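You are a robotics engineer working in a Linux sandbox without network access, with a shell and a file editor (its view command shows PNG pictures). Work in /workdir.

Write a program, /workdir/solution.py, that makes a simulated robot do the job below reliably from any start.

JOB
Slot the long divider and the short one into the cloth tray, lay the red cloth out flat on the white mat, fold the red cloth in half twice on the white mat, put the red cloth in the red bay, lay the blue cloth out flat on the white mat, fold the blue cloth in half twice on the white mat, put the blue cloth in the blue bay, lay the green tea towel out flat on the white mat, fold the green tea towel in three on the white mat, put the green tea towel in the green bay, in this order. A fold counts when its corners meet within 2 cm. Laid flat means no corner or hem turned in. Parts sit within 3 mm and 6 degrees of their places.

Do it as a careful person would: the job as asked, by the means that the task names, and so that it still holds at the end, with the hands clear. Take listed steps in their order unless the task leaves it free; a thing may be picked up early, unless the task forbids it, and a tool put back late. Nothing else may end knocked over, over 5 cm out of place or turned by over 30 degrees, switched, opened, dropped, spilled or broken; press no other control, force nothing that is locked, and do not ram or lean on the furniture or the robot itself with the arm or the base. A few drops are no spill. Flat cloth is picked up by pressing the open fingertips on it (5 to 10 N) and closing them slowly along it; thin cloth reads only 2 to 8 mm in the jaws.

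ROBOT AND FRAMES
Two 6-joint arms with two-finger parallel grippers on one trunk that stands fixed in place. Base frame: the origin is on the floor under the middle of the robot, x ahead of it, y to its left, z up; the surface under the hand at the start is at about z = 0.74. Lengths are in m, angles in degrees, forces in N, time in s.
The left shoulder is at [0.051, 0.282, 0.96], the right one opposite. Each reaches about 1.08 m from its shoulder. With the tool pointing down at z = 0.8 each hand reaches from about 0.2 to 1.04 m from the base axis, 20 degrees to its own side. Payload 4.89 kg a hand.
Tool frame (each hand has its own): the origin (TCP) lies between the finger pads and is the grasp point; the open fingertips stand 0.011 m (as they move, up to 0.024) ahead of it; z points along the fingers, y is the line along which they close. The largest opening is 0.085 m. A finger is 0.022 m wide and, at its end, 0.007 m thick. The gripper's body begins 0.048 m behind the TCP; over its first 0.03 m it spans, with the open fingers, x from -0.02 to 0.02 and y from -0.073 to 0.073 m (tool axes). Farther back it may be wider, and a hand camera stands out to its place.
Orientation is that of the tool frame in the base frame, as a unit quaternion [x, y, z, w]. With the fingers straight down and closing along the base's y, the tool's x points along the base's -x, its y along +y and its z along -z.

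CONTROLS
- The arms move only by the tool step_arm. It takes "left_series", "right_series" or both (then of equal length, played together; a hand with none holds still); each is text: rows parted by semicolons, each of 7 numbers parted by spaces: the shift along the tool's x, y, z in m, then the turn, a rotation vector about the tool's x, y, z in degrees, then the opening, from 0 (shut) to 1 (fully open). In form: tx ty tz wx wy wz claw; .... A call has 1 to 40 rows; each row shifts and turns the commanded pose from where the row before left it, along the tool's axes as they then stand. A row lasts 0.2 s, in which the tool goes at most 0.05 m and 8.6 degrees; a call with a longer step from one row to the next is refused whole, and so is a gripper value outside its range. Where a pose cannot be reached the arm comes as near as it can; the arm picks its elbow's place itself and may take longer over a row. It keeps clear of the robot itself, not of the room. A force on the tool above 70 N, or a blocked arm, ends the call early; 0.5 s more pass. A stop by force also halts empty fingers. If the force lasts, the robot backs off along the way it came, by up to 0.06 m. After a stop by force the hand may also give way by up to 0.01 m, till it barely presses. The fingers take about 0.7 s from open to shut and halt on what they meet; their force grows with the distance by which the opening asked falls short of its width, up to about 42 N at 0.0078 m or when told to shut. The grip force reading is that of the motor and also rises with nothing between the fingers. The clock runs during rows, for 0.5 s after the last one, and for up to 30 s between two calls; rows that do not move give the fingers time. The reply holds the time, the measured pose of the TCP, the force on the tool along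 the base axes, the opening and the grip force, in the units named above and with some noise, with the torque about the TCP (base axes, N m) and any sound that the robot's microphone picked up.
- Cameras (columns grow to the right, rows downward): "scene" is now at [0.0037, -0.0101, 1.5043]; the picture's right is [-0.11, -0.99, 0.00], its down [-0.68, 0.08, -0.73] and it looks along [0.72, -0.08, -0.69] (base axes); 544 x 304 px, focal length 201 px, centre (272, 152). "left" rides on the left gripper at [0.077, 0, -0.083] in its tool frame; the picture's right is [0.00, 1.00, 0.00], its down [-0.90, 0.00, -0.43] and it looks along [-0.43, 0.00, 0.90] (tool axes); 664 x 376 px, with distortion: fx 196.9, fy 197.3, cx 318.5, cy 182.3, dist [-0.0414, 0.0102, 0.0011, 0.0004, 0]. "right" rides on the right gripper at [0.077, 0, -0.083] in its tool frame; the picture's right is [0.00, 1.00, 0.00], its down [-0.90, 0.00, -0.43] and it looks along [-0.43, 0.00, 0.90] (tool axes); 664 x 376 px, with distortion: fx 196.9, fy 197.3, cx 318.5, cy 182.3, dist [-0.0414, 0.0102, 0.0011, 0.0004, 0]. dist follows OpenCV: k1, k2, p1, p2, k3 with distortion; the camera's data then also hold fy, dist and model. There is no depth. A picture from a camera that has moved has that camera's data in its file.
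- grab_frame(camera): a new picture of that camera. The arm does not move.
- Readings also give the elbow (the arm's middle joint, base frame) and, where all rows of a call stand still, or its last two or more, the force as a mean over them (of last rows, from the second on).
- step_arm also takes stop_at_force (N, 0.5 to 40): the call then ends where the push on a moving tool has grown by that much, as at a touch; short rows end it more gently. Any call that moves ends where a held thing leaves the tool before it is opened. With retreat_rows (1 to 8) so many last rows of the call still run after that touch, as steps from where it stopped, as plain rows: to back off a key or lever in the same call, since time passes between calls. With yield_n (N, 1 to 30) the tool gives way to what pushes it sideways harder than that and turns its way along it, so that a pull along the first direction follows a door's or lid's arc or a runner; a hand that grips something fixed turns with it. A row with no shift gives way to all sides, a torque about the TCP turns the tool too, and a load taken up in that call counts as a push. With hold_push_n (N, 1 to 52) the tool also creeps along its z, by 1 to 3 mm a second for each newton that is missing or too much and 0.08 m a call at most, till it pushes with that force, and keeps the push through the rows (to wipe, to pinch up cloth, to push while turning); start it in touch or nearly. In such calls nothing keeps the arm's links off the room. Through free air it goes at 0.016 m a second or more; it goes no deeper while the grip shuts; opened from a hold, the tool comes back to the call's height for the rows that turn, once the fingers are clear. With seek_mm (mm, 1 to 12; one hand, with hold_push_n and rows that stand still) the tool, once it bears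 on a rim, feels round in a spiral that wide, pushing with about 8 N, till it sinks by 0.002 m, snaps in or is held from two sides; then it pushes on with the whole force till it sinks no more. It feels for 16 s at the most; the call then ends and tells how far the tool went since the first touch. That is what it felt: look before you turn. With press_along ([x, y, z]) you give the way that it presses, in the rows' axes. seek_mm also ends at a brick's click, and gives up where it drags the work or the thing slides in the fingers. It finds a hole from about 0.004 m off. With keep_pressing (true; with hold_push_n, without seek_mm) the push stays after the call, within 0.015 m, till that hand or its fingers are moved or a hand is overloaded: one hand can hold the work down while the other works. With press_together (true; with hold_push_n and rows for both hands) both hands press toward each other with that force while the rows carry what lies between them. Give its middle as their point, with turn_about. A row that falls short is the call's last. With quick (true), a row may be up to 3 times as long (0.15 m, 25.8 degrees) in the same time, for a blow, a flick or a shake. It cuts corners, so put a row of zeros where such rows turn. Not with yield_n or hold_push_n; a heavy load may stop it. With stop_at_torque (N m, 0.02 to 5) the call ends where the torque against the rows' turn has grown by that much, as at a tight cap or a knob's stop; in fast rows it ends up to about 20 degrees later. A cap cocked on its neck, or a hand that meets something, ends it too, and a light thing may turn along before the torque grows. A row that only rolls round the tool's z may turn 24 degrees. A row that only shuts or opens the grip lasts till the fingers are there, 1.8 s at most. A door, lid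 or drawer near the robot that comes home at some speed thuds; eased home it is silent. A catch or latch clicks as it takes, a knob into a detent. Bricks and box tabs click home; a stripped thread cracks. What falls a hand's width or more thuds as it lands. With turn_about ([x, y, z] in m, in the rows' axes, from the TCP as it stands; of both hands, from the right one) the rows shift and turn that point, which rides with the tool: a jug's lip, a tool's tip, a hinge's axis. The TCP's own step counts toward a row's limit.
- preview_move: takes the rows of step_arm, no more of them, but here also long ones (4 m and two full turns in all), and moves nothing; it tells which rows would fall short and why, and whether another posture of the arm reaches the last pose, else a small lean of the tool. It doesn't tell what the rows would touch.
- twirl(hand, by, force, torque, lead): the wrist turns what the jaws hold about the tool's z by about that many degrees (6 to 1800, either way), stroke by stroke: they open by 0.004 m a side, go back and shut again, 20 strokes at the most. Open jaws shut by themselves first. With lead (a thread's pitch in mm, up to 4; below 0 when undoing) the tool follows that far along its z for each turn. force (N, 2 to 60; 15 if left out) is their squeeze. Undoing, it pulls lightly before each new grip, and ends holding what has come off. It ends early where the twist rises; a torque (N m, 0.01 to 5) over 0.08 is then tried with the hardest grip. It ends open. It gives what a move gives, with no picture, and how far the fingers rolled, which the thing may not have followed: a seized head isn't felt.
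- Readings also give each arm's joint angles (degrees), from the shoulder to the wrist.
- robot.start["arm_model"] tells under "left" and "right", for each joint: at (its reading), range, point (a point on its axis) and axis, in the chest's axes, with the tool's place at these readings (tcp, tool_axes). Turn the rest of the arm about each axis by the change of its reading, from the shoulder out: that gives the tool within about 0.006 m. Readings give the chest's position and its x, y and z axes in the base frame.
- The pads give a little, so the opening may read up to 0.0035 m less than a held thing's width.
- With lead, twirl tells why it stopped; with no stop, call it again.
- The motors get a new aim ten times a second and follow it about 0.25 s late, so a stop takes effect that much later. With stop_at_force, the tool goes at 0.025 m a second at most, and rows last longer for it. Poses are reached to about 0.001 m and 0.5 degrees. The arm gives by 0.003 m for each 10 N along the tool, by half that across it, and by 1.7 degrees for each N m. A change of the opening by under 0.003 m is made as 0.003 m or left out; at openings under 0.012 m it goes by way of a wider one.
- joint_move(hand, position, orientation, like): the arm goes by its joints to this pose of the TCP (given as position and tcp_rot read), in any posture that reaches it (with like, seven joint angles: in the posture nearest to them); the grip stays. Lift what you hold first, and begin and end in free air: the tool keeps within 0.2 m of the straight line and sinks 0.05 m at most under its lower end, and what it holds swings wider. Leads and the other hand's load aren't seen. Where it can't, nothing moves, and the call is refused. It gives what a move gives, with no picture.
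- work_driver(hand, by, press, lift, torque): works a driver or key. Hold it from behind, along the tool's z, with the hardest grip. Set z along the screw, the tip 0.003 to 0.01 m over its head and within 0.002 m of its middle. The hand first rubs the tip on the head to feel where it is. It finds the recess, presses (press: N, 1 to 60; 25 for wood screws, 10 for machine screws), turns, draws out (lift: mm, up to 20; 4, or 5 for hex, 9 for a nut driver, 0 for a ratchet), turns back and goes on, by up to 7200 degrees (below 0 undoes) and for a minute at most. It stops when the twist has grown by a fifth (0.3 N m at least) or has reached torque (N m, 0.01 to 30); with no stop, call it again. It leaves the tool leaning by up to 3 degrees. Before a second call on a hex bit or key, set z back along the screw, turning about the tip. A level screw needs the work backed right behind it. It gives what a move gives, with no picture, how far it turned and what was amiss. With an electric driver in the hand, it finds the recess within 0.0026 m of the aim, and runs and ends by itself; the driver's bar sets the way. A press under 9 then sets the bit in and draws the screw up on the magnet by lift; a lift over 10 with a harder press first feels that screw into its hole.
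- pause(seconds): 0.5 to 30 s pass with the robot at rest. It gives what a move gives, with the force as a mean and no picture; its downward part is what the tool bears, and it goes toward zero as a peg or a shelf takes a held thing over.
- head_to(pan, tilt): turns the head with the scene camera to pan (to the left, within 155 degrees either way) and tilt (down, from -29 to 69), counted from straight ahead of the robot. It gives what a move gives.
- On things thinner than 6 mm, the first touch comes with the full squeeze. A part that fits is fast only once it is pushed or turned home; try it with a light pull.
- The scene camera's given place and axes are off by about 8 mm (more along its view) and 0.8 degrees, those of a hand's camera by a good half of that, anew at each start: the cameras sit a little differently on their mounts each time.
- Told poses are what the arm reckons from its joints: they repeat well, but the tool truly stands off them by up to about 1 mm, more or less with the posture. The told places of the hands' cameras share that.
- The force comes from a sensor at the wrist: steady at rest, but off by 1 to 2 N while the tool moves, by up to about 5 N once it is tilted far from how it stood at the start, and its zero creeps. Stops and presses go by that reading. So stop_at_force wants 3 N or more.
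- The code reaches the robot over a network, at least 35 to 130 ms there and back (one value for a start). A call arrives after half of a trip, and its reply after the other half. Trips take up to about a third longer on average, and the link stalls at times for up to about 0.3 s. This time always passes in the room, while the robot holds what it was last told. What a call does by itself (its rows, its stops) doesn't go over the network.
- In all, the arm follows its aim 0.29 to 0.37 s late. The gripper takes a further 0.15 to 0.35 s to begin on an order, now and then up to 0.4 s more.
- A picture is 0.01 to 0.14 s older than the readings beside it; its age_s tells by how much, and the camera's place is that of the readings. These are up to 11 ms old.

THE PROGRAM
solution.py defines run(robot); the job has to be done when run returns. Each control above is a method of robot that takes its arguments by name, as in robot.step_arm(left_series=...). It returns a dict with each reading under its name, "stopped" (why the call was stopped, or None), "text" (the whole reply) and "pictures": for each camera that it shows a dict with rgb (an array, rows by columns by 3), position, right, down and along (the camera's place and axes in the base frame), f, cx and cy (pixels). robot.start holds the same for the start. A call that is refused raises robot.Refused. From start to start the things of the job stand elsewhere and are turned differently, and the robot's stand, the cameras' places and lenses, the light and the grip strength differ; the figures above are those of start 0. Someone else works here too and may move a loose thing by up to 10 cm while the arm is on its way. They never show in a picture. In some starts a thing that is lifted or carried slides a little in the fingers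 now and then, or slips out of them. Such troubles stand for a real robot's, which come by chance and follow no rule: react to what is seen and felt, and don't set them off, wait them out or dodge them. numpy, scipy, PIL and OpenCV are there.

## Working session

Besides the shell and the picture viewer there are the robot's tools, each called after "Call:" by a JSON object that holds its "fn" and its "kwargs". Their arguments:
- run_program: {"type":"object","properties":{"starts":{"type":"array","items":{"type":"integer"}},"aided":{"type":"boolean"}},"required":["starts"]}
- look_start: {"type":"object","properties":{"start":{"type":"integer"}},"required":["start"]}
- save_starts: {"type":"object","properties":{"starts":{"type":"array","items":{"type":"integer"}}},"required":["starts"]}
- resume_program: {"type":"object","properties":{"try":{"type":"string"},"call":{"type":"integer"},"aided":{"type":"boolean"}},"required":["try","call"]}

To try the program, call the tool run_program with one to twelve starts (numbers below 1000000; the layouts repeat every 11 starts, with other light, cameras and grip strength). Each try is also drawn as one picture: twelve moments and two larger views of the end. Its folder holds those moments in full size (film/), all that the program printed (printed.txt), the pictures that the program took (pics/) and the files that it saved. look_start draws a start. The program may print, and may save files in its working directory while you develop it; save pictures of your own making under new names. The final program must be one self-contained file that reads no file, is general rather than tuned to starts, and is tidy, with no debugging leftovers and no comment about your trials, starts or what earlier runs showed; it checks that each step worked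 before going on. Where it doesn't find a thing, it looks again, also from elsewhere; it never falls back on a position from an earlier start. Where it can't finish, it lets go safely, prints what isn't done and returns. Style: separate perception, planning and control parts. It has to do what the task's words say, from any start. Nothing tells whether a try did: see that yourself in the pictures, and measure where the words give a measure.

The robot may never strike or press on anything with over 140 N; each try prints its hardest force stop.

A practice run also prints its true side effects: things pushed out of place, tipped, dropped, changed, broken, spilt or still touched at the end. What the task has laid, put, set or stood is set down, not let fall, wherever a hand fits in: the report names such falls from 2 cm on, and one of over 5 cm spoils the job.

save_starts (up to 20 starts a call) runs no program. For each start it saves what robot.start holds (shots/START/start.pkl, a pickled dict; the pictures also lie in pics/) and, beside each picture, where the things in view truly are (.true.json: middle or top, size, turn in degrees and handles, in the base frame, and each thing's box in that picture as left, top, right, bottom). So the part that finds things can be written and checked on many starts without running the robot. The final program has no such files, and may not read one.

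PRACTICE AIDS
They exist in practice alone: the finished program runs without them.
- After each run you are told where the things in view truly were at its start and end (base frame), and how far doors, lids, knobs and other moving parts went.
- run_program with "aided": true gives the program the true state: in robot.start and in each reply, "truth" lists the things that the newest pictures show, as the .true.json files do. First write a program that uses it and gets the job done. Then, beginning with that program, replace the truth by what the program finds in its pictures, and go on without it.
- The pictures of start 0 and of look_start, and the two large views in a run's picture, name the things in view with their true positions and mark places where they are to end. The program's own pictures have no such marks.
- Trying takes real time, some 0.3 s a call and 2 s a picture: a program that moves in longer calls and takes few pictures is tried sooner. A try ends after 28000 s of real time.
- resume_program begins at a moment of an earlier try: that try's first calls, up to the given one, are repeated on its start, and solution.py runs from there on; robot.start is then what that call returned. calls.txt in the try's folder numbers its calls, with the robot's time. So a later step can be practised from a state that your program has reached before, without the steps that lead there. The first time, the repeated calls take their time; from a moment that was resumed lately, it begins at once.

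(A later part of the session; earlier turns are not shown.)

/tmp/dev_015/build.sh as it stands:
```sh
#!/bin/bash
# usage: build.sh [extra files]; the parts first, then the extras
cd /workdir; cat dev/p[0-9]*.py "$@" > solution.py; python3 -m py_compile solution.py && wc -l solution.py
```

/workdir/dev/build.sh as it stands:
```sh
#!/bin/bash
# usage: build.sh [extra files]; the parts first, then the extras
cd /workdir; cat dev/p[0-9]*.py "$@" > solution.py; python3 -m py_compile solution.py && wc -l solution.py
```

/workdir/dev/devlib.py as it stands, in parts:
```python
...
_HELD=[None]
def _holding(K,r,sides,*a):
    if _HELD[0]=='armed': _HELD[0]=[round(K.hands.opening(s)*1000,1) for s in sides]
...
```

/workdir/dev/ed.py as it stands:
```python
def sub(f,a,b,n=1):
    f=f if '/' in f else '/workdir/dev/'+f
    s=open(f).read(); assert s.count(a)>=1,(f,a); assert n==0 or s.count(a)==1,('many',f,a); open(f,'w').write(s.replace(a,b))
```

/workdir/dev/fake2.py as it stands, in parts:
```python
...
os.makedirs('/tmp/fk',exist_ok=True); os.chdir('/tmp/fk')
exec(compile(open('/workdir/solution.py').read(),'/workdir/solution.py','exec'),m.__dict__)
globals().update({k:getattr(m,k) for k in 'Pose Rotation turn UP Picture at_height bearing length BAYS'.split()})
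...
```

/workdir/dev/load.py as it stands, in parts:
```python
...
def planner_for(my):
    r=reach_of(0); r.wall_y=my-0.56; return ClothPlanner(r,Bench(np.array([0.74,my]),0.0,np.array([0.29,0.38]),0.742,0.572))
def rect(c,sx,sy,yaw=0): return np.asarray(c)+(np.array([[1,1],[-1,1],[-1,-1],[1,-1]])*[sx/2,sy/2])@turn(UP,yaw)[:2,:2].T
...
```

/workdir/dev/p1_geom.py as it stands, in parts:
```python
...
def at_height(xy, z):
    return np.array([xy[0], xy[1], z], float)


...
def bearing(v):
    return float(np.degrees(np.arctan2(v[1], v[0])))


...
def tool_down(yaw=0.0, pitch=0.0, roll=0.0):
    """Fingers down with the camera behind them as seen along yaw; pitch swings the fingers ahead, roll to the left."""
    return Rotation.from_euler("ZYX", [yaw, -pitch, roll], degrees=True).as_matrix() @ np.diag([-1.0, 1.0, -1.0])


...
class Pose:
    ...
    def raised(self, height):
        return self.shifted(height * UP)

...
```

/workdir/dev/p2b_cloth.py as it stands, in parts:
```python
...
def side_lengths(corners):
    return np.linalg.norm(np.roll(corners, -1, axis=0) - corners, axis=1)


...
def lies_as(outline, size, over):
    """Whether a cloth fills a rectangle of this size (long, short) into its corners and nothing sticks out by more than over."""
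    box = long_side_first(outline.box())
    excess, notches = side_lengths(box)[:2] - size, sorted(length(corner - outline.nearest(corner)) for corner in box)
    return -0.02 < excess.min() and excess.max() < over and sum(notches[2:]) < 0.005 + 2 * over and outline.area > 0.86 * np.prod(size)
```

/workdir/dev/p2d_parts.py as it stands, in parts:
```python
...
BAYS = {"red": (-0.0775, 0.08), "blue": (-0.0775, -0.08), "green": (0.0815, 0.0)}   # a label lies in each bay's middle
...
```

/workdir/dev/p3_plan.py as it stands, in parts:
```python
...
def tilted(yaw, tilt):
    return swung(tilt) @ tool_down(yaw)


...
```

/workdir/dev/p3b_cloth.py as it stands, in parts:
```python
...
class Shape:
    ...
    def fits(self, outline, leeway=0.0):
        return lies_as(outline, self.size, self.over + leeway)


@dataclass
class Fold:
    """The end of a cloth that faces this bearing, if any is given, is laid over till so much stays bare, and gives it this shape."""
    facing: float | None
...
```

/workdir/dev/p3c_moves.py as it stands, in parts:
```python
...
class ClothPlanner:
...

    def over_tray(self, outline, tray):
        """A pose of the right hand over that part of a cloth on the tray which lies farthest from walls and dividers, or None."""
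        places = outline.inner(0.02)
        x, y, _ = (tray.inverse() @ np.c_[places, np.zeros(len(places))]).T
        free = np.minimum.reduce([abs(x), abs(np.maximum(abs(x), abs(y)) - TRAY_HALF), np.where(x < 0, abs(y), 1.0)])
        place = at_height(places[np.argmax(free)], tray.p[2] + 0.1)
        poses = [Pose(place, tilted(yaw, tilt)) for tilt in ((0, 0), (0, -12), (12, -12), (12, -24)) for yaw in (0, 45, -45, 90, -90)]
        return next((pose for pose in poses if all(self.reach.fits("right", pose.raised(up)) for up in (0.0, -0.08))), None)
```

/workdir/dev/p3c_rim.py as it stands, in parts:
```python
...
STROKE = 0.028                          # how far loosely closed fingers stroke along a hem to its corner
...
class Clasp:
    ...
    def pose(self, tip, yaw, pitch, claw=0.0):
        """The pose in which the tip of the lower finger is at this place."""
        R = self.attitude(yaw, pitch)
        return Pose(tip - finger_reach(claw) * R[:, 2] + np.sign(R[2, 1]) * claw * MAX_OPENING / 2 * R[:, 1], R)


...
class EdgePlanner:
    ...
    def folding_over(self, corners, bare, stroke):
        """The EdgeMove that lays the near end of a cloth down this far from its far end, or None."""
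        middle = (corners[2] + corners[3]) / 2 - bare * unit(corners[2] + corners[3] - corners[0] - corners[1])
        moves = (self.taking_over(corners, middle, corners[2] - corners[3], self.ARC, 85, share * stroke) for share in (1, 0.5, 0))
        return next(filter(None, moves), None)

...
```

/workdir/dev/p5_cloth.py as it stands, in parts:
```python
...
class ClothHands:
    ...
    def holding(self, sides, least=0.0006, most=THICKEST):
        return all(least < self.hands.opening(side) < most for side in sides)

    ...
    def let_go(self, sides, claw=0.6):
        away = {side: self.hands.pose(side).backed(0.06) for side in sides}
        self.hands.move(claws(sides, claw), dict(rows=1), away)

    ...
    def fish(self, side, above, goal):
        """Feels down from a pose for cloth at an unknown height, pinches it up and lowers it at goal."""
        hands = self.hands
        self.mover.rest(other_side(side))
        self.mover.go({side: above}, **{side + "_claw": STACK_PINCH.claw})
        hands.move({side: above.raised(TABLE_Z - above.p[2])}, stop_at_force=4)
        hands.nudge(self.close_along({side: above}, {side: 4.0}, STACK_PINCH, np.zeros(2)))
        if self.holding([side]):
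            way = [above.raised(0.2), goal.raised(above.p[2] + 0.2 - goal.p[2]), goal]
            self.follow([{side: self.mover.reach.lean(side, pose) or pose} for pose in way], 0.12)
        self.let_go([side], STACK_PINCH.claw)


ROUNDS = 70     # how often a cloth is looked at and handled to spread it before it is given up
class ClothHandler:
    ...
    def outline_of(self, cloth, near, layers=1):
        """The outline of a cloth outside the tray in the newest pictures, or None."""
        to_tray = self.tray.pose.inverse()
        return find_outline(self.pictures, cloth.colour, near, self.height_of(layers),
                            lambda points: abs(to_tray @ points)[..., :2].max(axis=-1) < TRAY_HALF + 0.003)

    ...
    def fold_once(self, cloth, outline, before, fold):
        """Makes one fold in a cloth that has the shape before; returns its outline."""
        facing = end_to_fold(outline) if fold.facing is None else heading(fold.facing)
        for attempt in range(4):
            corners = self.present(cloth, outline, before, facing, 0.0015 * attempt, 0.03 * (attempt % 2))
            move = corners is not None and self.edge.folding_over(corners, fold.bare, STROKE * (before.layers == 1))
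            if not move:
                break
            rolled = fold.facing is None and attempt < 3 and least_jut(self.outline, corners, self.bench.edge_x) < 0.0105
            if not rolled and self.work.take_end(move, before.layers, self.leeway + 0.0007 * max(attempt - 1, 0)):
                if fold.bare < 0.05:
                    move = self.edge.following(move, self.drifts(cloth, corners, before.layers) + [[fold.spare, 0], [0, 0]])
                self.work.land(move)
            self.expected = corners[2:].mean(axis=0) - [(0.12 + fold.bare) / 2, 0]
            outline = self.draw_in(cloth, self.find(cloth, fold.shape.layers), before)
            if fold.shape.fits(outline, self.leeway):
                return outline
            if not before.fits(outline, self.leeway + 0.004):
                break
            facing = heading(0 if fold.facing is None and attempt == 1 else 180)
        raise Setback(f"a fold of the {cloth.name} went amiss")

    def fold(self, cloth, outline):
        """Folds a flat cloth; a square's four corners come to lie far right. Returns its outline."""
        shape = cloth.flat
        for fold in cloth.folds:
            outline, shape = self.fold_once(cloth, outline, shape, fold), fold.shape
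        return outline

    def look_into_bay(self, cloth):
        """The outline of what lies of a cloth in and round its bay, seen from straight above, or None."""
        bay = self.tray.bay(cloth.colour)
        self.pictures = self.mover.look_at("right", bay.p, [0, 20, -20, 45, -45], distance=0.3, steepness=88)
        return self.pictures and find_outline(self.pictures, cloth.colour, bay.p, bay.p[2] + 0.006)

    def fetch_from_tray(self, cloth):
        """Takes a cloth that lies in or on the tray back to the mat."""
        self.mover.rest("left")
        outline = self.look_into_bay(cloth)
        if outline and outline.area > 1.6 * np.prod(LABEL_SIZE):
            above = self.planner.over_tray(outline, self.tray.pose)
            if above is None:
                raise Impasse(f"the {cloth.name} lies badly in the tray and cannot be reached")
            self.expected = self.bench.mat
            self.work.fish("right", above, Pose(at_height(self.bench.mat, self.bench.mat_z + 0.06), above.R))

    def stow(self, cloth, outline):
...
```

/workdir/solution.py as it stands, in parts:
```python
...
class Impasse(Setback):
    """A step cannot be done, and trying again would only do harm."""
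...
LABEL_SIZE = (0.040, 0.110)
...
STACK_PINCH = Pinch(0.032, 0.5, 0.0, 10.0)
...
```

View /workdir/v/a.png

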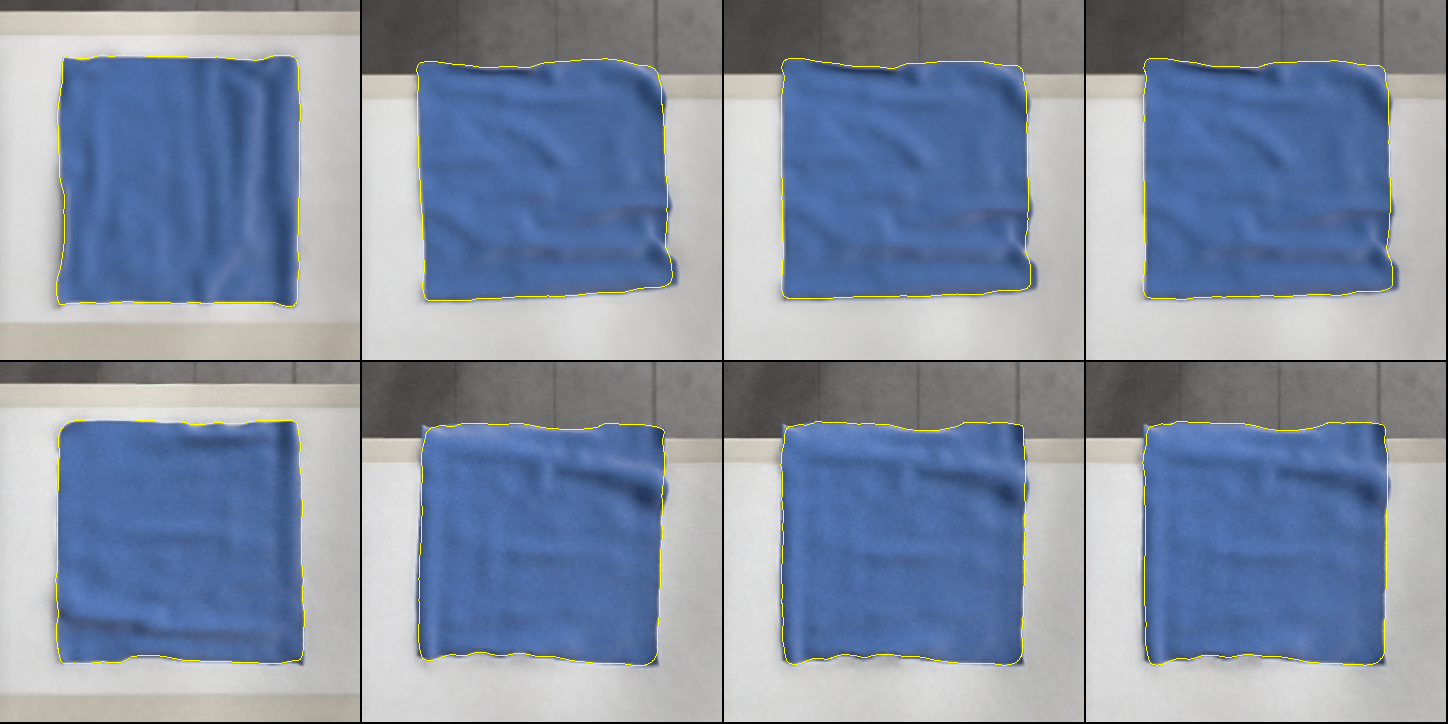

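```bash
cd /workdir; tar czf bak/dev_053.tgz dev; python3 - <<'E'
exec(open('/workdir/dev/ed.py').read())
sub('devlib.py','def _holding(K,r,sides,*a):','def _holding(K,r,sides,*a,**k):')
sub('p3b_cloth.py','''        return lies_as(outline, self.size, self.over + leeway)
''','''        return lies_as(outline, self.size, self.over + leeway)

    def has_full_ends(self, corners, leeway):
        """Whether the first and third side are as long as the short ones should be; if not, corners have curled up or under."""
        return side_lengths(corners)[::2].mean() > self.size[1] - 0.007 - leeway
''')
sub('p5_cloth.py','''            move = corners is not None and self.edge.folding_over(corners, fold.bare, STROKE * (before.layers == 1))
            if not move:
                break
''','''            if corners is None or (before.layers > 1 and not before.has_full_ends(corners, self.leeway)):
                break
            move = self.edge.folding_over(corners, fold.bare, STROKE * (before.layers == 1))
            if move is None:
                break
''')
sub('p3c_moves.py','''    def over_tray(self, outline, tray):
        """A pose of the right hand over that part of a cloth on the tray which lies farthest from walls and dividers, or None."""''',
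'''    def over_tray(self, outline, tray):
        """Poses of the right hand, its fingertips level, over that part of a cloth on the tray which lies farthest from the walls."""''')
sub('p3c_moves.py','''        poses = [Pose(place, tilted(yaw, tilt)) for tilt in ((0, 0), (0, -12), (12, -12), (12, -24)) for yaw in (0, 45, -45, 90, -90)]
        return next((pose for pose in poses if all(self.reach.fits("right", pose.raised(up)) for up in (0.0, -0.08))), None)
''','''        poses = [Pose(place, tool_down(yaw, pitch)) for pitch in (0, -12, 12, -24, 24, -36) for yaw in (0, -90, 90, 180, -30, -60, 30, 60, -120, 120)]
        return [pose for pose in poses if all(self.reach.fits("right", pose.raised(up)) for up in (0.0, -0.08))]
''')
E
cat > /tmp/t83.py <<'E'
exec(open('/workdir/dev/load.py').read())
print(tool_down(0,-20)[:,0],tool_down(0,-20)[:,2])
for my in(-0.03,-0.08,-0.18,-0.38):
    P=planner_for(my); T=Pose(np.array([0.77,my-0.37,0.744]),np.eye(3))
    for c in BAYS:
        o=outline_of(rect((T@at_height(BAYS[c],0))[:2],.122,.122 if c!='green' else .245)); ps=P.over_tray(o,T)
        print(my,c,len(ps),[(round(bearing(-p.R[:,0])),round(np.degrees(np.arcsin(p.R[2,0])))) for p in ps[:7]])
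E
python3 /tmp/t83.py; cat dev/p3_plan.py | sed -n 1,75p
```

```text
[-0.94   0.     0.342] [-0.342  0.    -0.94 ]
-0.03 red 47 [(0, 0), (-90, 0), (90, 0), (-30, 0), (-60, 0), (30, 0), (60, 0)]
-0.03 blue 9 [(90, 24), (60, 24), (120, 24), (-90, -24), (-60, -24), (-120, -24), (90, 36)]
-0.03 green 9 [(90, 24), (60, 24), (120, 24), (-90, -24), (-60, -24), (-120, -24), (90, 36)]
-0.08 red 49 [(0, 0), (-90, 0), (90, 0), (-30, 0), (-60, 0), (30, 0), (60, 0)]
-0.08 blue 9 [(90, 24), (60, 24), (120, 24), (-90, -24), (-60, -24), (-120, -24), (90, 36)]
-0.08 green 9 [(90, 24), (60, 24), (120, 24), (-90, -24), (-60, -24), (-120, -24), (90, 36)]
-0.18 red 58 [(0, 0), (-90, 0), (90, 0), (180, 0), (-30, 0), (-60, 0), (30, 0)]
-0.18 blue 18 [(90, 12), (60, 12), (120, 12), (-90, -12), (-60, -12), (-120, -12), (90, 24)]
-0.18 green 10 [(90, 24), (60, 24), (120, 24), (-90, -24), (-30, -24), (-60, -24), (-120, -24)]
-0.38 red 60 [(0, 0), (-90, 0), (90, 0), (180, 0), (-30, 0), (-60, 0), (30, 0)]
-0.38 blue 37 [(0, 0), (-90, 0), (90, 0), (180, 0), (-30, 0), (-60, 0), (30, 0)]
-0.38 green 17 [(90, 12), (60, 12), (120, 12), (-90, -12), (-30, -12), (-60, -12), (-120, -12)]

# ======================================================================================
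# Planning
# ======================================================================================

def swung(tilt):
    """The turn that swings fingers which point down by the level vector tilt (degrees)."""
    return Rotation.from_rotvec([tilt[1], -tilt[0], 0], degrees=True).as_matrix()


def tilted(yaw, tilt):
    return swung(tilt) @ tool_down(yaw)


def yaw_and_tilt(R):
    tilt = unit(R[:2, 2]) * np.degrees(np.arccos(np.clip(-R[2, 2], -1, 1)))
    return bearing(-(swung(-tilt) @ R)[:, 0]), tilt


class Reach:
    """Finds poses and ways that the arms can take without meeting each other or the side wall."""

    def __init__(self, arms):
        self.arms = arms
        self.wall_y = -np.inf

    def outward(self, side, p):
        """The bearing of the arm's plane when its hand is over this place."""
        arm = self.arms[side]
        out = (np.asarray(p) - arm.base[:len(p)])[:2]
        return bearing(out) - np.degrees(np.arcsin(np.clip(arm.offset / length(out), -1, 1)))

    def rest_pose(self, side):
        return Pose(np.array([0.48, 0.36 if side == "left" else max(-0.36, self.wall_y + 0.22), 1.02]), tool_down(0))

    def wall_gap(self, posture):
        return float((posture.balls[5:, 1] - posture.radii[5:]).min() - self.wall_y)

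    def fits(self, side, pose, slack=0.006):
        posture = self.arms[side].posture(pose)
        return (posture.slack >= slack and -61 <= posture.wrist_pitch <= 268 and posture.wrist_bend >= 22
                and abs(posture.wrist_roll) <= 169 and self.wall_gap(posture) >= 0.004)

    def lean(self, side, pose, slack=0.012):
        """The pose leant by the least that lets the arm take it, or None."""
        yaw, tilt = yaw_and_tilt(pose.R)
        far = 72 * unit((pose.p - self.arms[side].base)[:2])
        for _ in range(50):
            pose = Pose(pose.p, tilted(yaw, tilt))
            if self.fits(side, pose, slack):
                return pose
            posture = self.arms[side].posture(pose)
            tilt = tilt + 2.0 * (unit(far - tilt) if posture.slack < slack or posture.wrist_bend < 22 else np.array([0, -1]))
            if length(tilt) > 80:
                break
        return None

    def apart(self, poses):
        return gap_between(*(self.arms[s].posture(poses[s]) for s in SIDES))

    def blend(self, side, a, b, share):
        """A pose between two others that keeps the wrist inside its range of roll."""
        (yaw_a, tilt_a), (yaw_b, tilt_b) = yaw_and_tilt(a.R), yaw_and_tilt(b.R)
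        out_a, out_b = self.outward(side, a.p), self.outward(side, b.p)
        yaw_a, yaw_b = out_a + wrap(yaw_a - out_a), out_b + wrap(yaw_b - out_b)
        return Pose(a.p + share * (b.p - a.p), tilted(yaw_a + share * (yaw_b - yaw_a), tilt_a + share * (tilt_b - tilt_a)))

    def way(self, start, goal, clearance=0.0):
        """Way points for the hands in goal from the poses in start, leant where they must be; None if there is no way."""
        count = 1
        for side in goal:
            samples = [self.blend(side, start[side], goal[side], k / 4) for k in range(5)]
            swing = sum(a.angle_to(b) for a, b in zip(samples, samples[1:]))
            count = max(count, int(np.ceil(max(swing / 24, length(goal[side].p - start[side].p) / 0.09))))
        clearance = min(clearance, self.apart(start) - 0.004, self.apart({**start, **goal}) - 0.004)
```

```bash
cd /workdir; python3 - <<'E'
exec(open('/workdir/dev/ed.py').read())
sub('p3c_moves.py','for pitch in (0, -12, 12, -24, 24, -36) for yaw in (0, -90, 90, 180, -30, -60, 30, 60, -120, 120)]','for pitch in (0, -12, -24, -36) for yaw in (0, -90, 90, 180, 60, 120, -60, 30)]')
sub('p5_cloth.py','''        outline = self.look_into_bay(cloth)
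        if outline and outline.area > 1.6 * np.prod(LABEL_SIZE):
            above = self.planner.over_tray(outline, self.tray.pose)
            if above is None:
                raise Impasse(f"the {cloth.name} lies badly in the tray and cannot be reached")
            self.expected = self.bench.mat
            self.work.fish("right", above, Pose(at_height(self.bench.mat, self.bench.mat_z + 0.06), above.R))
''','''        for attempt in range(6):
            outline = self.look_into_bay(cloth)
            if not outline or outline.area < 1.6 * np.prod(LABEL_SIZE):
                break
            poses = self.planner.over_tray(outline, self.tray.pose)
            if not poses:
                raise Impasse(f"the {cloth.name} lies badly in the tray and cannot be reached")
            above, self.expected = poses[attempt % len(poses)], self.bench.mat
            if self.work.fish("right", above, Pose(at_height(self.bench.mat, self.bench.mat_z + 0.06), above.R)):
                break
''')
sub('p5_cloth.py','''pinches it up and lowers it at goal."""''','''pinches it up and lowers it at goal; False if it caught none."""''')
sub('p5_cloth.py','''        if self.holding([side]):
            way = [above.raised(0.2)''','''        caught = self.holding([side])
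        if caught:
            way = [above.raised(0.2)''')
sub('p5_cloth.py','''        self.let_go([side], STACK_PINCH.claw)
''','''        self.let_go([side], STACK_PINCH.claw)
        return caught
''')
E
python3 /tmp/t83.py | cut -c1-100; dev/build.sh; cat > /tmp/lint.py <<'E'
import ast,re,builtins,symtable
src=open('/workdir/solution.py').read(); T=ast.parse(src)
words=re.findall(r'[A-Za-z_]\w*',re.sub(r'""".*?"""|#.*','',src,flags=0))
import collections; C=collections.Counter()
for n in ast.walk(T):
    if isinstance(n,ast.Name) and isinstance(n.ctx,ast.Load): C[n.id]+=1
    if isinstance(n,ast.Attribute) and isinstance(n.ctx,ast.Load): C[n.attr]+=1
for n in ast.walk(T):
    if isinstance(n,(ast.FunctionDef,ast.ClassDef)) and not C[n.name] and not n.name.startswith('__'): print('unused def',n.name)
    if isinstance(n,ast.Attribute) and isinstance(n.ctx,ast.Store) and not C[n.attr]: print('unused attr',n.attr)
    if isinstance(n,ast.AnnAssign) and not C[n.target.id]: print('unused field',n.target.id)
    if isinstance(n,ast.FunctionDef):
        used={m.id for m in ast.walk(n) if isinstance(m,ast.Name) and isinstance(m.ctx,ast.Load)}
        for a in n.args.args:
            if a.arg not in used and a.arg not in('self','cls'): print('unused arg',n.name,a.arg)
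        for m in ast.walk(n):
            if isinstance(m,ast.Name) and isinstance(m.ctx,ast.Store) and m.id not in used and m.id!='_': print('unused local',n.name,m.id)
for n in T.body:
    if isinstance(n,ast.Assign):
        for m in ast.walk(n.targets[0]):
            if isinstance(m,ast.Name) and not C[m.id]: print('unused const',m.id)
st=symtable.symtable(src,'s','exec'); G={s.get_name() for s in st.get_symbols() if s.is_assigned() or s.is_imported() or s.is_namespace()}
def walk(t):
    for s in t.get_symbols():
        if s.is_global() and s.get_name() not in G and not hasattr(builtins,s.get_name()): print('UNDEFINED',t.get_name(),s.get_name())
    for c in t.get_children(): walk(c)
walk(st)
L=src.split('\n'); print('long lines',sum(len(l)>140 for l in L),max(map(len,L)))
E
python3 /tmp/lint.py; grep -nE "print\(|open\(|truth|start [0-9]|trial|run [0-9]|debug" solution.py
```

```text
[-0.94   0.     0.342] [-0.342  0.    -0.94 ]
-0.03 red 24 [(0, 0), (-90, 0), (90, 0), (60, 0), (120, 0), (-60, 0), (30, 0)]
-0.03 blue 6 [(90, 24), (60, 24), (120, 24), (90, 36), (60, 36), (120, 36)]
-0.03 green 6 [(90, 24), (60, 24), (120, 24), (90, 36), (60, 36), (120, 36)]
-0.08 red 25 [(0, 0), (-90, 0), (90, 0), (60, 0), (120, 0), (-60, 0), (30, 0)]
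-0.08 blue 6 [(90, 24), (60, 24), (120, 24), (90, 36), (60, 36), (120, 36)]
-0.08 green 6 [(90, 24), (60, 24), (120, 24), (90, 36), (60, 36), (120, 36)]
-0.18 red 30 [(0, 0), (-90, 0), (90, 0), (180, 0), (60, 0), (120, 0), (-60, 0)]
-0.18 blue 11 [(90, 12), (60, 12), (120, 12), (90, 24), (60, 24), (120, 24), (30, 24)]
-0.18 green 6 [(90, 24), (60, 24), (120, 24), (90, 36), (60, 36), (120, 36)]
-0.38 red 32 [(0, 0), (-90, 0), (90, 0), (180, 0), (60, 0), (120, 0), (-60, 0)]
-0.38 blue 24 [(0, 0), (-90, 0), (90, 0), (180, 0), (60, 0), (120, 0), (-60, 0)]
-0.38 green 9 [(90, 12), (60, 12), (120, 12), (90, 24), (60, 24), (120, 24), (90, 36)]
2909 solution.py
unused def on_plane
unused const TRAY_RIM
long lines 5 144
1533:        rigs = (move.rig.widened(trial) for trial in np.arange(span, move.rig.span, -0.025))
2905:        print(f"Stopped because {setback}. Not done: {'; '.join(to_do)}.")
2909:        print(f"The hands stay where they are because {setback}.")
```

```bash
cd /workdir; cat dev/p2_cam.py dev/p2c_bench.py | head -240
```

```text
# ======================================================================================
# Perception
# ======================================================================================

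def white_balanced(rgb):
    """The picture scaled so that the whitest of its bright surfaces reads 200 in each channel."""
    coarse = cv2.blur(rgb, (7, 7))[::3, ::3].reshape(-1, 3).astype(float)
    bright = coarse[coarse.min(axis=1) >= 0.78 * np.percentile(coarse.min(axis=1), 97)]
    coolness = bright[:, 2] / (bright[:, 0] + 1)
    plain = coolness <= 1.2 * np.percentile(coolness, 25)
    white = np.median(bright[plain & (coolness >= np.percentile(coolness[plain], 80))], axis=0)
    return (rgb * (200 / np.maximum(white, 20))).astype(np.float32)


class Picture:
    """A picture with its camera model; mount corrects the told place of the camera in its own axes."""

    def __init__(self, data, mount=None):
        self.rgb = white_balanced(np.asarray(data["rgb"]))
        axes = np.array([data["right"], data["down"], data["along"]], float).T
        self.told = Pose(np.array(data["position"], float), Rotation.from_matrix(axes).as_matrix())
        self.pose = self.told if mount is None else self.told @ mount
        self.focal = np.array([data["f"], data.get("fy", data["f"])], float)
        self.centre = np.array([data["cx"], data["cy"]], float)
        self.dist = np.array(data.get("dist", [0.0] * 5), float)

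    def _distort(self, q):
        k1, k2, p1, p2, k3 = self.dist
        x, y = q[..., 0], q[..., 1]
        r2 = np.minimum(x * x + y * y, 5.0)
        gain = 1 + r2 * (k1 + r2 * (k2 + r2 * k3))
        return np.stack([x * gain + 2 * p1 * x * y + p2 * (r2 + 2 * x * x),
                         y * gain + p1 * (r2 + 2 * y * y) + 2 * p2 * x * y], -1)

    def project(self, points, pose=None):
        pose = pose or self.pose
        local = (np.asarray(points, float) - pose.p) @ pose.R
        return self._distort(local[..., :2] / np.maximum(local[..., 2:], 1e-4)) * self.focal + self.centre

    def rays(self, pixels):
        seen = (np.asarray(pixels, float) - self.centre) / self.focal
        q = seen.copy()
        for _ in range(12):
            q += seen - self._distort(q)
        return unit(np.concatenate([q, np.ones_like(q[..., :1])], -1)) @ self.pose.R.T

    def on_plane(self, pixels, z):
        rays = self.rays(pixels)
        return self.pose.p + rays * ((z - self.pose.p[2]) / np.minimum(rays[..., 2:], -1e-3))

    def sample(self, image, points, outside=0.0):
        """The values of an image of this picture's size where these points (rows by columns by 3) show."""
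        px = self.project(points).astype(np.float32)
        return cv2.remap(image.astype(np.float32), px[..., 0], px[..., 1], cv2.INTER_LINEAR,
                         borderMode=cv2.BORDER_CONSTANT, borderValue=(outside,) * 4)


class Grid:
    """A square raster on a level plane; rows run along x and columns along y."""

    def __init__(self, centre, half, cell):
        self.cell = cell
        self.count = int(round(2 * half / cell))
        self.origin = np.asarray(centre[:2], float) - half

    def points(self, z):
        x, y = np.meshgrid(np.arange(self.count), np.arange(self.count), indexing="ij")
        return np.stack([self.origin[0] + x * self.cell, self.origin[1] + y * self.cell, np.full(x.shape, z)], -1)

    def to_world(self, pixels):
        return self.origin + np.asarray(pixels, float)[..., ::-1] * self.cell

    def to_pixels(self, xy):
        return ((np.asarray(xy, float)[..., :2] - self.origin) / self.cell)[..., ::-1]

    def pick(self, image, xy):
        px = np.clip(np.round(self.to_pixels(xy)).astype(int), 0, self.count - 1)
        return image[px[..., 1], px[..., 0]]


def colour_score(rgb, colour):
    """How strongly each pixel of a white-balanced picture shows red, green or blue; above 1 it counts as that colour."""
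    r, g, b = np.moveaxis(cv2.GaussianBlur(rgb, (0, 0), 0.7), -1, 0)
    if colour == "red":
        return (r - np.maximum(g, b) - 1.5 * np.maximum(g - b - 0.06 * r, 0)) / (8 + 0.24 * np.minimum(r, 95))
    if colour == "green":
        return (g - np.maximum(r, 0.5 * (r + b)) - 2 * np.maximum(b - g, 0)) / (4 + 0.14 * np.minimum(g, 70))
    return (b - 0.5 * (r + g) - 2 * np.maximum(g - b, 0)) / (6 + 0.15 * np.minimum(b, 90))


# --- Bench ---------------------------------------------------------------------------

TABLE_Z, MAT_THICKNESS, MAT_SIZE = 0.74, 0.002, (0.29, 0.38)
WALL_FROM_MAT = 0.56        # the side wall stands this far to the right of the mat's middle


@dataclass
class Bench:
    """Where the fixed things of the job lie."""
    mat: np.ndarray
    yaw: float
    mat_size: np.ndarray
    mat_z: float
    edge_x: float

    def local(self, xy):
        """Places as ahead of and to the left of the mat's middle."""
        return (np.asarray(xy, float)[..., :2] - self.mat) @ turn(UP, self.yaw)[:2, :2]

    def on_mat(self, xy, margin=0.0):
        return (abs(self.local(xy)) < self.mat_size / 2 + margin).all(axis=-1)

    def height_at(self, xy):
        return self.mat_z - (0.0 if self.on_mat(xy, 0.02) else MAT_THICKNESS)

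    def corners(self):
        """The mat's corners, anticlockwise."""
        return self.mat + (self.mat_size / 2 * [[1, 1], [-1, 1], [-1, -1], [1, -1]]) @ turn(UP, self.yaw)[:2, :2].T


def whiteness(picture):
    """From 0 to 1, how far a pixel is the mat's white rather than the table's buff or anything dark."""
    r, _, b = np.moveaxis(cv2.GaussianBlur(picture.rgb, (0, 0), 1.5), -1, 0)
    bright, coolness = np.clip((np.minimum(r, b) - 110) / 40, 0, 1), b / (r + 1)
    buff = np.percentile(coolness[bright > 0.5], 20)
    return np.clip((coolness / buff - 1.03) / 0.06, 0, 1) * bright


def find_mat(pictures):
    """The bench as far as pictures from high above tell it, or None if they show no mat."""
    grid, best = Grid((0.75, 0.0), 0.9, 0.005), (0.0, None, None)
    points = grid.points(TABLE_Z)
    weights = [(p.sample(unhidden(p), points) > 0.99) / np.linalg.norm(points - p.pose.p, axis=2) ** 4 for p in pictures]
    seen = (sum(weights) > 0).astype(np.float32)
    white = (sum(w * p.sample(whiteness(p), points) for w, p in zip(weights, pictures)) / (sum(weights) + 1e-9))
    cells = Grid((0.0025, 0.0025), 0.3025, grid.cell).points(0.0)

    def mean_over(shape):
        kernel = (shape / shape.sum()).astype(np.float32)
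        return cv2.filter2D(white.astype(np.float32), -1, kernel) / np.maximum(cv2.filter2D(seen, -1, kernel), 0.6)

    for yaw in np.arange(-20, 21, 2.0):
        shape = Bench(np.zeros(2), yaw, np.array(MAT_SIZE), TABLE_Z, 0.0)
        inner = shape.on_mat(cells)
        score = mean_over(inner) - 0.8 * mean_over(shape.on_mat(cells, 0.03) & ~inner)
        if score.max() > best[0]:
            best = (score.max(), grid.to_world(cv2.minMaxLoc(score)[3]), yaw)
    score, mat, yaw = best
    return Bench(mat, yaw, np.array(MAT_SIZE), TABLE_Z + MAT_THICKNESS, mat[0] - 0.168) if score > 0.4 else None


def peak_near(profile, index):
    """The place of a peak between the samples of a profile."""
    a, b, c = profile[index - 1:index + 2]
    return index + float(np.clip(0.5 * (a - c) / min(a - 2 * b + c, -1e-9), -1, 1))


def mat_edge_pixels(picture, bench, search):
    """(pixel, number of the side) for places where this picture shows the mat's edge, within search of where it is due."""
    found, corners = [], bench.corners()
    free = unhidden(picture)
    across = np.arange(-search - 0.008, search + 0.008, 0.0005)
    for k in range(4):
        a, b = corners[k], corners[(k + 1) % 4]
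        along, out = unit(b - a), -left_of(unit(b - a))
        for run in np.arange(0.02, length(b - a) - 0.019, 0.015):
            xy = a + (run + np.linspace(-0.007, 0.007, 9))[:, None, None] * along + across[None, :, None] * out
            points = np.dstack([xy, np.full(xy.shape[:2], bench.mat_z)])
            if length(points[4, 0] - picture.pose.p) > 0.55:
                continue
            strip = picture.sample(picture.rgb, points).mean(axis=0)
            seen = picture.sample(free, points).min(axis=0) > 0.99
            fall = -ndimage.gaussian_filter1d(np.log(strip[:, 2] + 1), 3.0, order=1)
            inner, outer = np.roll(strip, 13, axis=0), np.roll(strip, -13, axis=0)
            cooling = inner[:, 2] / (inner[:, 0] + 1) - outer[:, 2] / (outer[:, 0] + 1)
            fits = ((cooling > 0.04) & (cooling < 0.25) & (outer.min(axis=1) > 0.62 * inner.min(axis=1))
                    & (inner.min(axis=1) > 110) & np.roll(seen, 13) & np.roll(seen, -13))
            fits[:15] = fits[-15:] = False
            index = int(np.argmax(fall * fits))
            if fits[index] and fall[index] > 0.004 and fall[index] >= fall[index - 1:index + 2].max():
                place = a + run * along + np.interp(peak_near(fall, index), np.arange(len(across)), across) * out
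                found.append((picture.project(at_height(place, bench.mat_z)), k))
    return found


def small_pose(numbers):
    return Pose(np.array(numbers[:3]), Rotation.from_rotvec(numbers[3:6], degrees=True).as_matrix())


def calibrate(views, bench):
    """Fits the mounts of the hands' cameras and the mat's place to pictures of its edges.

    views holds a list of pictures for each hand. Returns the mounts, the bench and the mean misfit of the edges.
    """
    def unpack(x):
        mounts = {side: small_pose(x[6 * k:6 * k + 6]) for k, side in enumerate(SIDES)}
        return mounts, Bench(x[12:14], x[14], x[15:17], x[17], x[12] - 0.168)

    def misfits(x, sightings):
        mounts, bench = unpack(x)
        corners = bench.corners()
        outward = np.array([-left_of(unit(corners[(k + 1) % 4] - corners[k])) for k in range(4)])
        misses = []
        for side, told, rays, edge in sightings:
            pose = told @ mounts[side]
            rays = rays @ pose.R.T
            facing = ((pose.p[:2] - corners[edge]) * outward[edge]).sum(axis=1) > 0
            hits = pose.p + rays * ((bench.mat_z - 0.6 * MAT_THICKNESS * facing - pose.p[2]) / rays[:, 2])[:, None]
            misses.append(((hits[:, :2] - corners[edge]) * outward[edge]).sum(axis=1))
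        return np.concatenate(misses)

    x = start = np.r_[np.zeros(12), bench.mat, bench.yaw, bench.mat_size, bench.mat_z]
    spread = np.r_[([0.006] * 3 + [0.6] * 3) * 2, 0.03, 0.03, 3, 0.003, 0.003, 0.0003]
    for search in (0.035, 0.008, 0.004):
        mounts, bench = unpack(x)
        sightings = []
        for side, picture in ((side, picture) for side in views for picture in views[side]):
            picture.pose = picture.told @ mounts[side]
            found = mat_edge_pixels(picture, bench, search)
            if found:
                pixels, edge = (np.array(column) for column in zip(*found))
                sightings.append((side, picture.told, picture.rays(pixels) @ picture.pose.R, edge))
        if sum(len(sighting[3]) for sighting in sightings) < 120:
            return mounts, bench, np.inf
        x = optimize.least_squares(lambda x: np.r_[misfits(x, sightings) / (search / 6), (x - start) / spread], x,
                                   x_scale=spread, loss="soft_l1").x
    return *unpack(x), float(np.median(abs(misfits(x, sightings))))
```

```bash
cd /workdir; grep -h "SCOOP.*MISSED" runs/053_start*/log.txt | sort | uniq -c; for s in 201 203; do grep -B12 "MISSED" runs/053_start$s/log.txt | tail -13 | cut -c1-170; done; for f in runs/053_start*/log.txt; do echo $f $(grep -E "^  " $f | grep -A1 "PRESENTED \[\[" | grep -c VIEW) $(grep "DONE [rbg][elr][dueE]" $f | awk '{print $2,$3}'); done; grep -h "SCOOP [34]" runs/05[23]_start*/log.txt | sort | uniq -c | awk '{printf "%s×%s%s%s ", $1,$3,$4,($5=="ok"?"":"!")}'
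```

```text
      1   SCOOP 1 [0.0, 1.4] MISSED
      2   SCOOP 1 [0.0, 2.0] MISSED
      3   SCOOP 1 [0.0, 7.7] MISSED
      1   SCOOP 1 [0.0, 8.1] MISSED
      1   SCOOP 1 [0.3, 2.1] MISSED
      1   SCOOP 1 [0.3, 7.7] MISSED
      1   SCOOP 1 [0.7, 8.3] MISSED
      1   SCOOP 1 [1.8, 4.9] MISSED
      3   SCOOP 1 [1.9, 0.0] MISSED
      1   SCOOP 1 [1.9, 5.3] MISSED
      1   SCOOP 1 [12.1, 1.5] MISSED
      1   SCOOP 1 [2.4, 0.7] MISSED
      1   SCOOP 1 [4.0, 1.5] MISSED
      1   SCOOP 1 [4.2, 1.9] MISSED
      1   SCOOP 3 [10.9] MISSED
      1   SCOOP 4 [9.7] MISSED
  VIEW red None 0.25 at [-134, 31] box [127, 120] n 14 -89  T2183
  PRESENTED [[-28, 91], [-26, -35], [94, -30], [93, 95]]
[340] step_arm  4s t=784.5 l:[0.481 0.36  1.019] o=0.0853 F=[0.0, 0.0, -0.2]  
[341] step_arm  3s t=787.2 r:[ 0.775 -0.452  0.892] o=0.0853 F=[-0.1, -0.2, 1.0]  
[342] grab_frame right 1s t=787.2  
[343] step_arm  4s t=790.7 r:[ 0.774 -0.445  0.892] o=0.0853 F=[0.7, -0.3, 1.2]  
[344] grab_frame right 1s t=790.7  
  PLAN edge {'r': (10, 2)} end {'r': (array([ 0.651, -0.344,  0.783]), 30, 0)}
[345] step_arm  3s t=792.3 l:[0.48  0.359 1.02 ] o=0.0853 F=[-0.1, 0.1, 0.0]  
[346] step_arm  6s t=796.7 r:[ 0.532 -0.027  0.859] o=0.0432 F=[-2.3, 2.9, 2.0]  
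[347] step_arm  4s t=799.2 r:[ 0.55  -0.027  0.737] o=0.0432 F=[-2.8, 4.7, 2.2]  
[348] step_arm  15s t=803.2 r:[ 0.543 -0.026  0.747] o=0.0097 F=[-2.7, 4.7, 2.4]  
  SCOOP 4 [9.7] MISSED
  VIEW green None 0.32 at [-66, 30] box [254, 114] n 20 -1  T4134
  PRESENTED [[-28, 83], [-19, -24], [226, -27], [227, 86]]
[716] step_arm  3s t=1648.2 l:[0.48  0.359 1.02 ] o=0.0847 F=[-0.2, 0.4, -0.1]  
[717] step_arm  2s t=1651.0 r:[ 0.776 -0.454  0.893] o=0.0851 F=[-1.1, -0.4, 0.0]  
[718] grab_frame right 1s t=1651.0  
[719] step_arm  2s t=1654.7 r:[ 0.776 -0.447  0.892] o=0.0851 F=[-1.2, -0.4, -0.1]  
[720] grab_frame right 1s t=1654.7  
  PLAN edge {'r': (10, 0)} end {'r': (array([ 0.853, -0.342,  0.783]), 30, -90)}
[721] step_arm  1s t=1656.3 l:[0.48 0.36 1.02] o=0.0847 F=[0.6, 1.0, -0.5]  
[722] step_arm  3s t=1660.3 r:[ 0.535 -0.051  0.861] o=0.0427 F=[-1.9, -0.8, -1.2]  
[723] step_arm  3s t=1663.7 r:[ 0.551 -0.051  0.737] o=0.0427 F=[-2.7, -1.1, -2.1]  
[724] step_arm  8s t=1667.8 r:[ 0.544 -0.051  0.747] o=0.0109 F=[-2.5, -0.9, -1.8]  
  SCOOP 3 [10.9] MISSED
runs/053_start196/log.txt 2 red 12 blue 20
runs/053_start197/log.txt 0 red 6 blue 4 green 5
runs/053_start200/log.txt 0 red 8 blue 4 green 6
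runs/053_start201/log.txt 0
runs/053_start202/log.txt 0 red 7 blue 19 green 7
runs/053_start203/log.txt 0 red 5 blue 4
runs/053_start204/log.txt 0
runs/053_start205/log.txt 0 red 4 blue 21 green 11
runs/053_start206/log.txt 0 red 10 blue 19 green 14
runs/053_start207/log.txt 0 red 5 blue 14 green 36
runs/053_start208/log.txt 0 red 6 blue 18 green 5
runs/053_start209/log.txt 2 red 6 blue 13 green 10
1×3[10.9]! 1×3[3.0] 3×3[3.1] 7×3[3.2] 2×3[3.3] 1×3[3.4] 1×3[3.6] 1×3[3.7] 1×4[11.2]! 1×4[3.6] 1×4[3.8] 5×4[3.9] 13×4[4.0] 6×4[4.1] 2×4[4.2] 4×4[4.3] 3×4[4.4] 1×4[4.5] 3×4[4.6] 3×4[4.8] 1×4[5.5] 2×4[9.7]! 1×4[9.9]! 
```

```bash
cd /workdir; ls dev; cat dev/build.sh; python3 /tmp/lint.py; grep -n "on_plane\|TRAY_RIM\|trial" dev/p[0-9]*.py
```

```text
base0.py
build.sh
cz.py
dbg.py
devlib.py
draw.py
ed.py
fake.py
fake2.py
fe.py
folds.py
fpics.py
fs.py
g.py
kin.py
l.sh
last.sh
load.py
look.sh
mkset.py
mont.py
odd.sh
old_p2b.py
old_p3b.py
old_p5.py
p0_head.py
p1_geom.py
p2_cam.py
p2b_cloth.py
p2c_bench.py
p2d_parts.py
p3_plan.py
p3a_parts.py
p3b_cloth.py
p3c_moves.py
p3c_rim.py
p3d_strategy.py
p4_ctl.py
p4b_mover.py
p4c_parts.py
p5_cloth.py
p6_job.py
pstat.py
res.sh
rows.py
seq.py
sq.sh
st.py
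sum.sh
t1.py
t2.py
tw.py
x10.py
x11.py
x12.py
x13.py
x14.py
x15.py
x16.py
x17.py
x18.py
x19.py
x2.py
x20.py
x21.py
x22.py
x23.py
x24.py
x25.py
x26.py
x27.py
x28.py
x29.py
x3.py
x4.py
x5.py
x6.py
x7.py
x8.py
x9.py
xc.py
xe.py
xf.py
xv.py
zoom.py
#!/bin/bash
# usage: build.sh [extra files]; the parts first, then the extras
cd /workdir; cat dev/p[0-9]*.py "$@" > solution.py; python3 -m py_compile solution.py && wc -l solution.py
unused def on_plane
unused const TRAY_RIM
long lines 5 144
dev/p2_cam.py:48:    def on_plane(self, pixels, z):
dev/p2d_parts.py:6:TRAY_FLOOR, TRAY_RIM, STAND_FLOOR = 0.004, 0.035, 0.006     # heights over the table
dev/p3c_moves.py:162:        rigs = (move.rig.widened(trial) for trial in np.arange(span, move.rig.span, -0.025))
```

```bash
cd /workdir; sed -n 35,65p dev/p2_cam.py; sed -n 1,15p dev/p2d_parts.py; sed -n 155,170p dev/p3c_moves.py; awk 'length>140 {print FILENAME": "FNR": "length}' dev/p[0-9]*.py; cat /tmp/lint.py
```

```text
    def project(self, points, pose=None):
        pose = pose or self.pose
        local = (np.asarray(points, float) - pose.p) @ pose.R
        return self._distort(local[..., :2] / np.maximum(local[..., 2:], 1e-4)) * self.focal + self.centre

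    def rays(self, pixels):
        seen = (np.asarray(pixels, float) - self.centre) / self.focal
        q = seen.copy()
        for _ in range(12):
            q += seen - self._distort(q)
        return unit(np.concatenate([q, np.ones_like(q[..., :1])], -1)) @ self.pose.R.T

    def on_plane(self, pixels, z):
        rays = self.rays(pixels)
        return self.pose.p + rays * ((z - self.pose.p[2]) / np.minimum(rays[..., 2:], -1e-3))

    def sample(self, image, points, outside=0.0):
        """The values of an image of this picture's size where these points (rows by columns by 3) show."""
        px = self.project(points).astype(np.float32)
        return cv2.remap(image.astype(np.float32), px[..., 0], px[..., 1], cv2.INTER_LINEAR,
                         borderMode=cv2.BORDER_CONSTANT, borderValue=(outside,) * 4)


class Grid:
    """A square raster on a level plane; rows run along x and columns along y."""

    def __init__(self, centre, half, cell):
        self.cell = cell
        self.count = int(round(2 * half / cell))
        self.origin = np.asarray(centre[:2], float) - half


# --- Tray and dividers ---------------------------------------------------------------

PLATE_HEIGHT, PLATE_THICKNESS = 0.05, 0.003
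TRAY_FLOOR, TRAY_RIM, STAND_FLOOR = 0.004, 0.035, 0.006     # heights over the table
TRAY_HALF = 0.16            # from the tray's middle to its walls
LABEL_SIZE = (0.040, 0.110)
BAYS = {"red": (-0.0775, 0.08), "blue": (-0.0775, -0.08), "green": (0.0815, 0.0)}   # a label lies in each bay's middle


@dataclass
class Panel:
    """A flat rectangle of a thing, by its corners in the thing's own frame; its colour may also be "dark"."""
    corners: np.ndarray
                        total = course.cost + pinch_cost + (leaning / 50) ** 2
                        if best is None or total < best.cost:
                            best = Move(hold, rig, course, total)
        return best

    def widest(self, move, span):
        """The rig of a move widened as far towards this span as its course allows."""
        rigs = (move.rig.widened(trial) for trial in np.arange(span, move.rig.span, -0.025))
        return next((rig for rig in rigs if rig.path(move.course.rise[-1:] + move.course.fall)), move.rig)

    def laying(self, hold, body, centre, draws):
        """Courses that lift a cloth, turn it and draw it down round this centre; draws gives the cost of each bearing.

        Drawn away from the robot, it is pulled up over the table's edge, which strips open what is tucked under.
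        """
        bench, z, hang, both = self.bench, self.bench.mat_z, hold.drop - 0.01, len(hold.places) == 2
dev/p2b_cloth.py: 187: 143
dev/p3c_rim.py: 128: 141
dev/p3c_rim.py: 129: 144
dev/p3c_rim.py: 164: 142
dev/p4c_parts.py: 55: 141
import ast,re,builtins,symtable
src=open('/workdir/solution.py').read(); T=ast.parse(src)
words=re.findall(r'[A-Za-z_]\w*',re.sub(r'""".*?"""|#.*','',src,flags=0))
import collections; C=collections.Counter()
for n in ast.walk(T):
    if isinstance(n,ast.Name) and isinstance(n.ctx,ast.Load): C[n.id]+=1
    if isinstance(n,ast.Attribute) and isinstance(n.ctx,ast.Load): C[n.attr]+=1
for n in ast.walk(T):
    if isinstance(n,(ast.FunctionDef,ast.ClassDef)) and not C[n.name] and not n.name.startswith('__'): print('unused def',n.name)
    if isinstance(n,ast.Attribute) and isinstance(n.ctx,ast.Store) and not C[n.attr]: print('unused attr',n.attr)
    if isinstance(n,ast.AnnAssign) and not C[n.target.id]: print('unused field',n.target.id)
    if isinstance(n,ast.FunctionDef):
        used={m.id for m in ast.walk(n) if isinstance(m,ast.Name) and isinstance(m.ctx,ast.Load)}
        for a in n.args.args:
            if a.arg not in used and a.arg not in('self','cls'): print('unused arg',n.name,a.arg)
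        for m in ast.walk(n):
            if isinstance(m,ast.Name) and isinstance(m.ctx,ast.Store) and m.id not in used and m.id!='_': print('unused local',n.name,m.id)
for n in T.body:
    if isinstance(n,ast.Assign):
        for m in ast.walk(n.targets[0]):
            if isinstance(m,ast.Name) and not C[m.id]: print('unused const',m.id)
st=symtable.symtable(src,'s','exec'); G={s.get_name() for s in st.get_symbols() if s.is_assigned() or s.is_imported() or s.is_namespace()}
def walk(t):
    for s in t.get_symbols():
        if s.is_global() and s.get_name() not in G and not hasattr(builtins,s.get_name()): print('UNDEFINED',t.get_name(),s.get_name())
    for c in t.get_children(): walk(c)
walk(st)
L=src.split('\n'); print('long lines',sum(len(l)>140 for l in L),max(map(len,L)))
```

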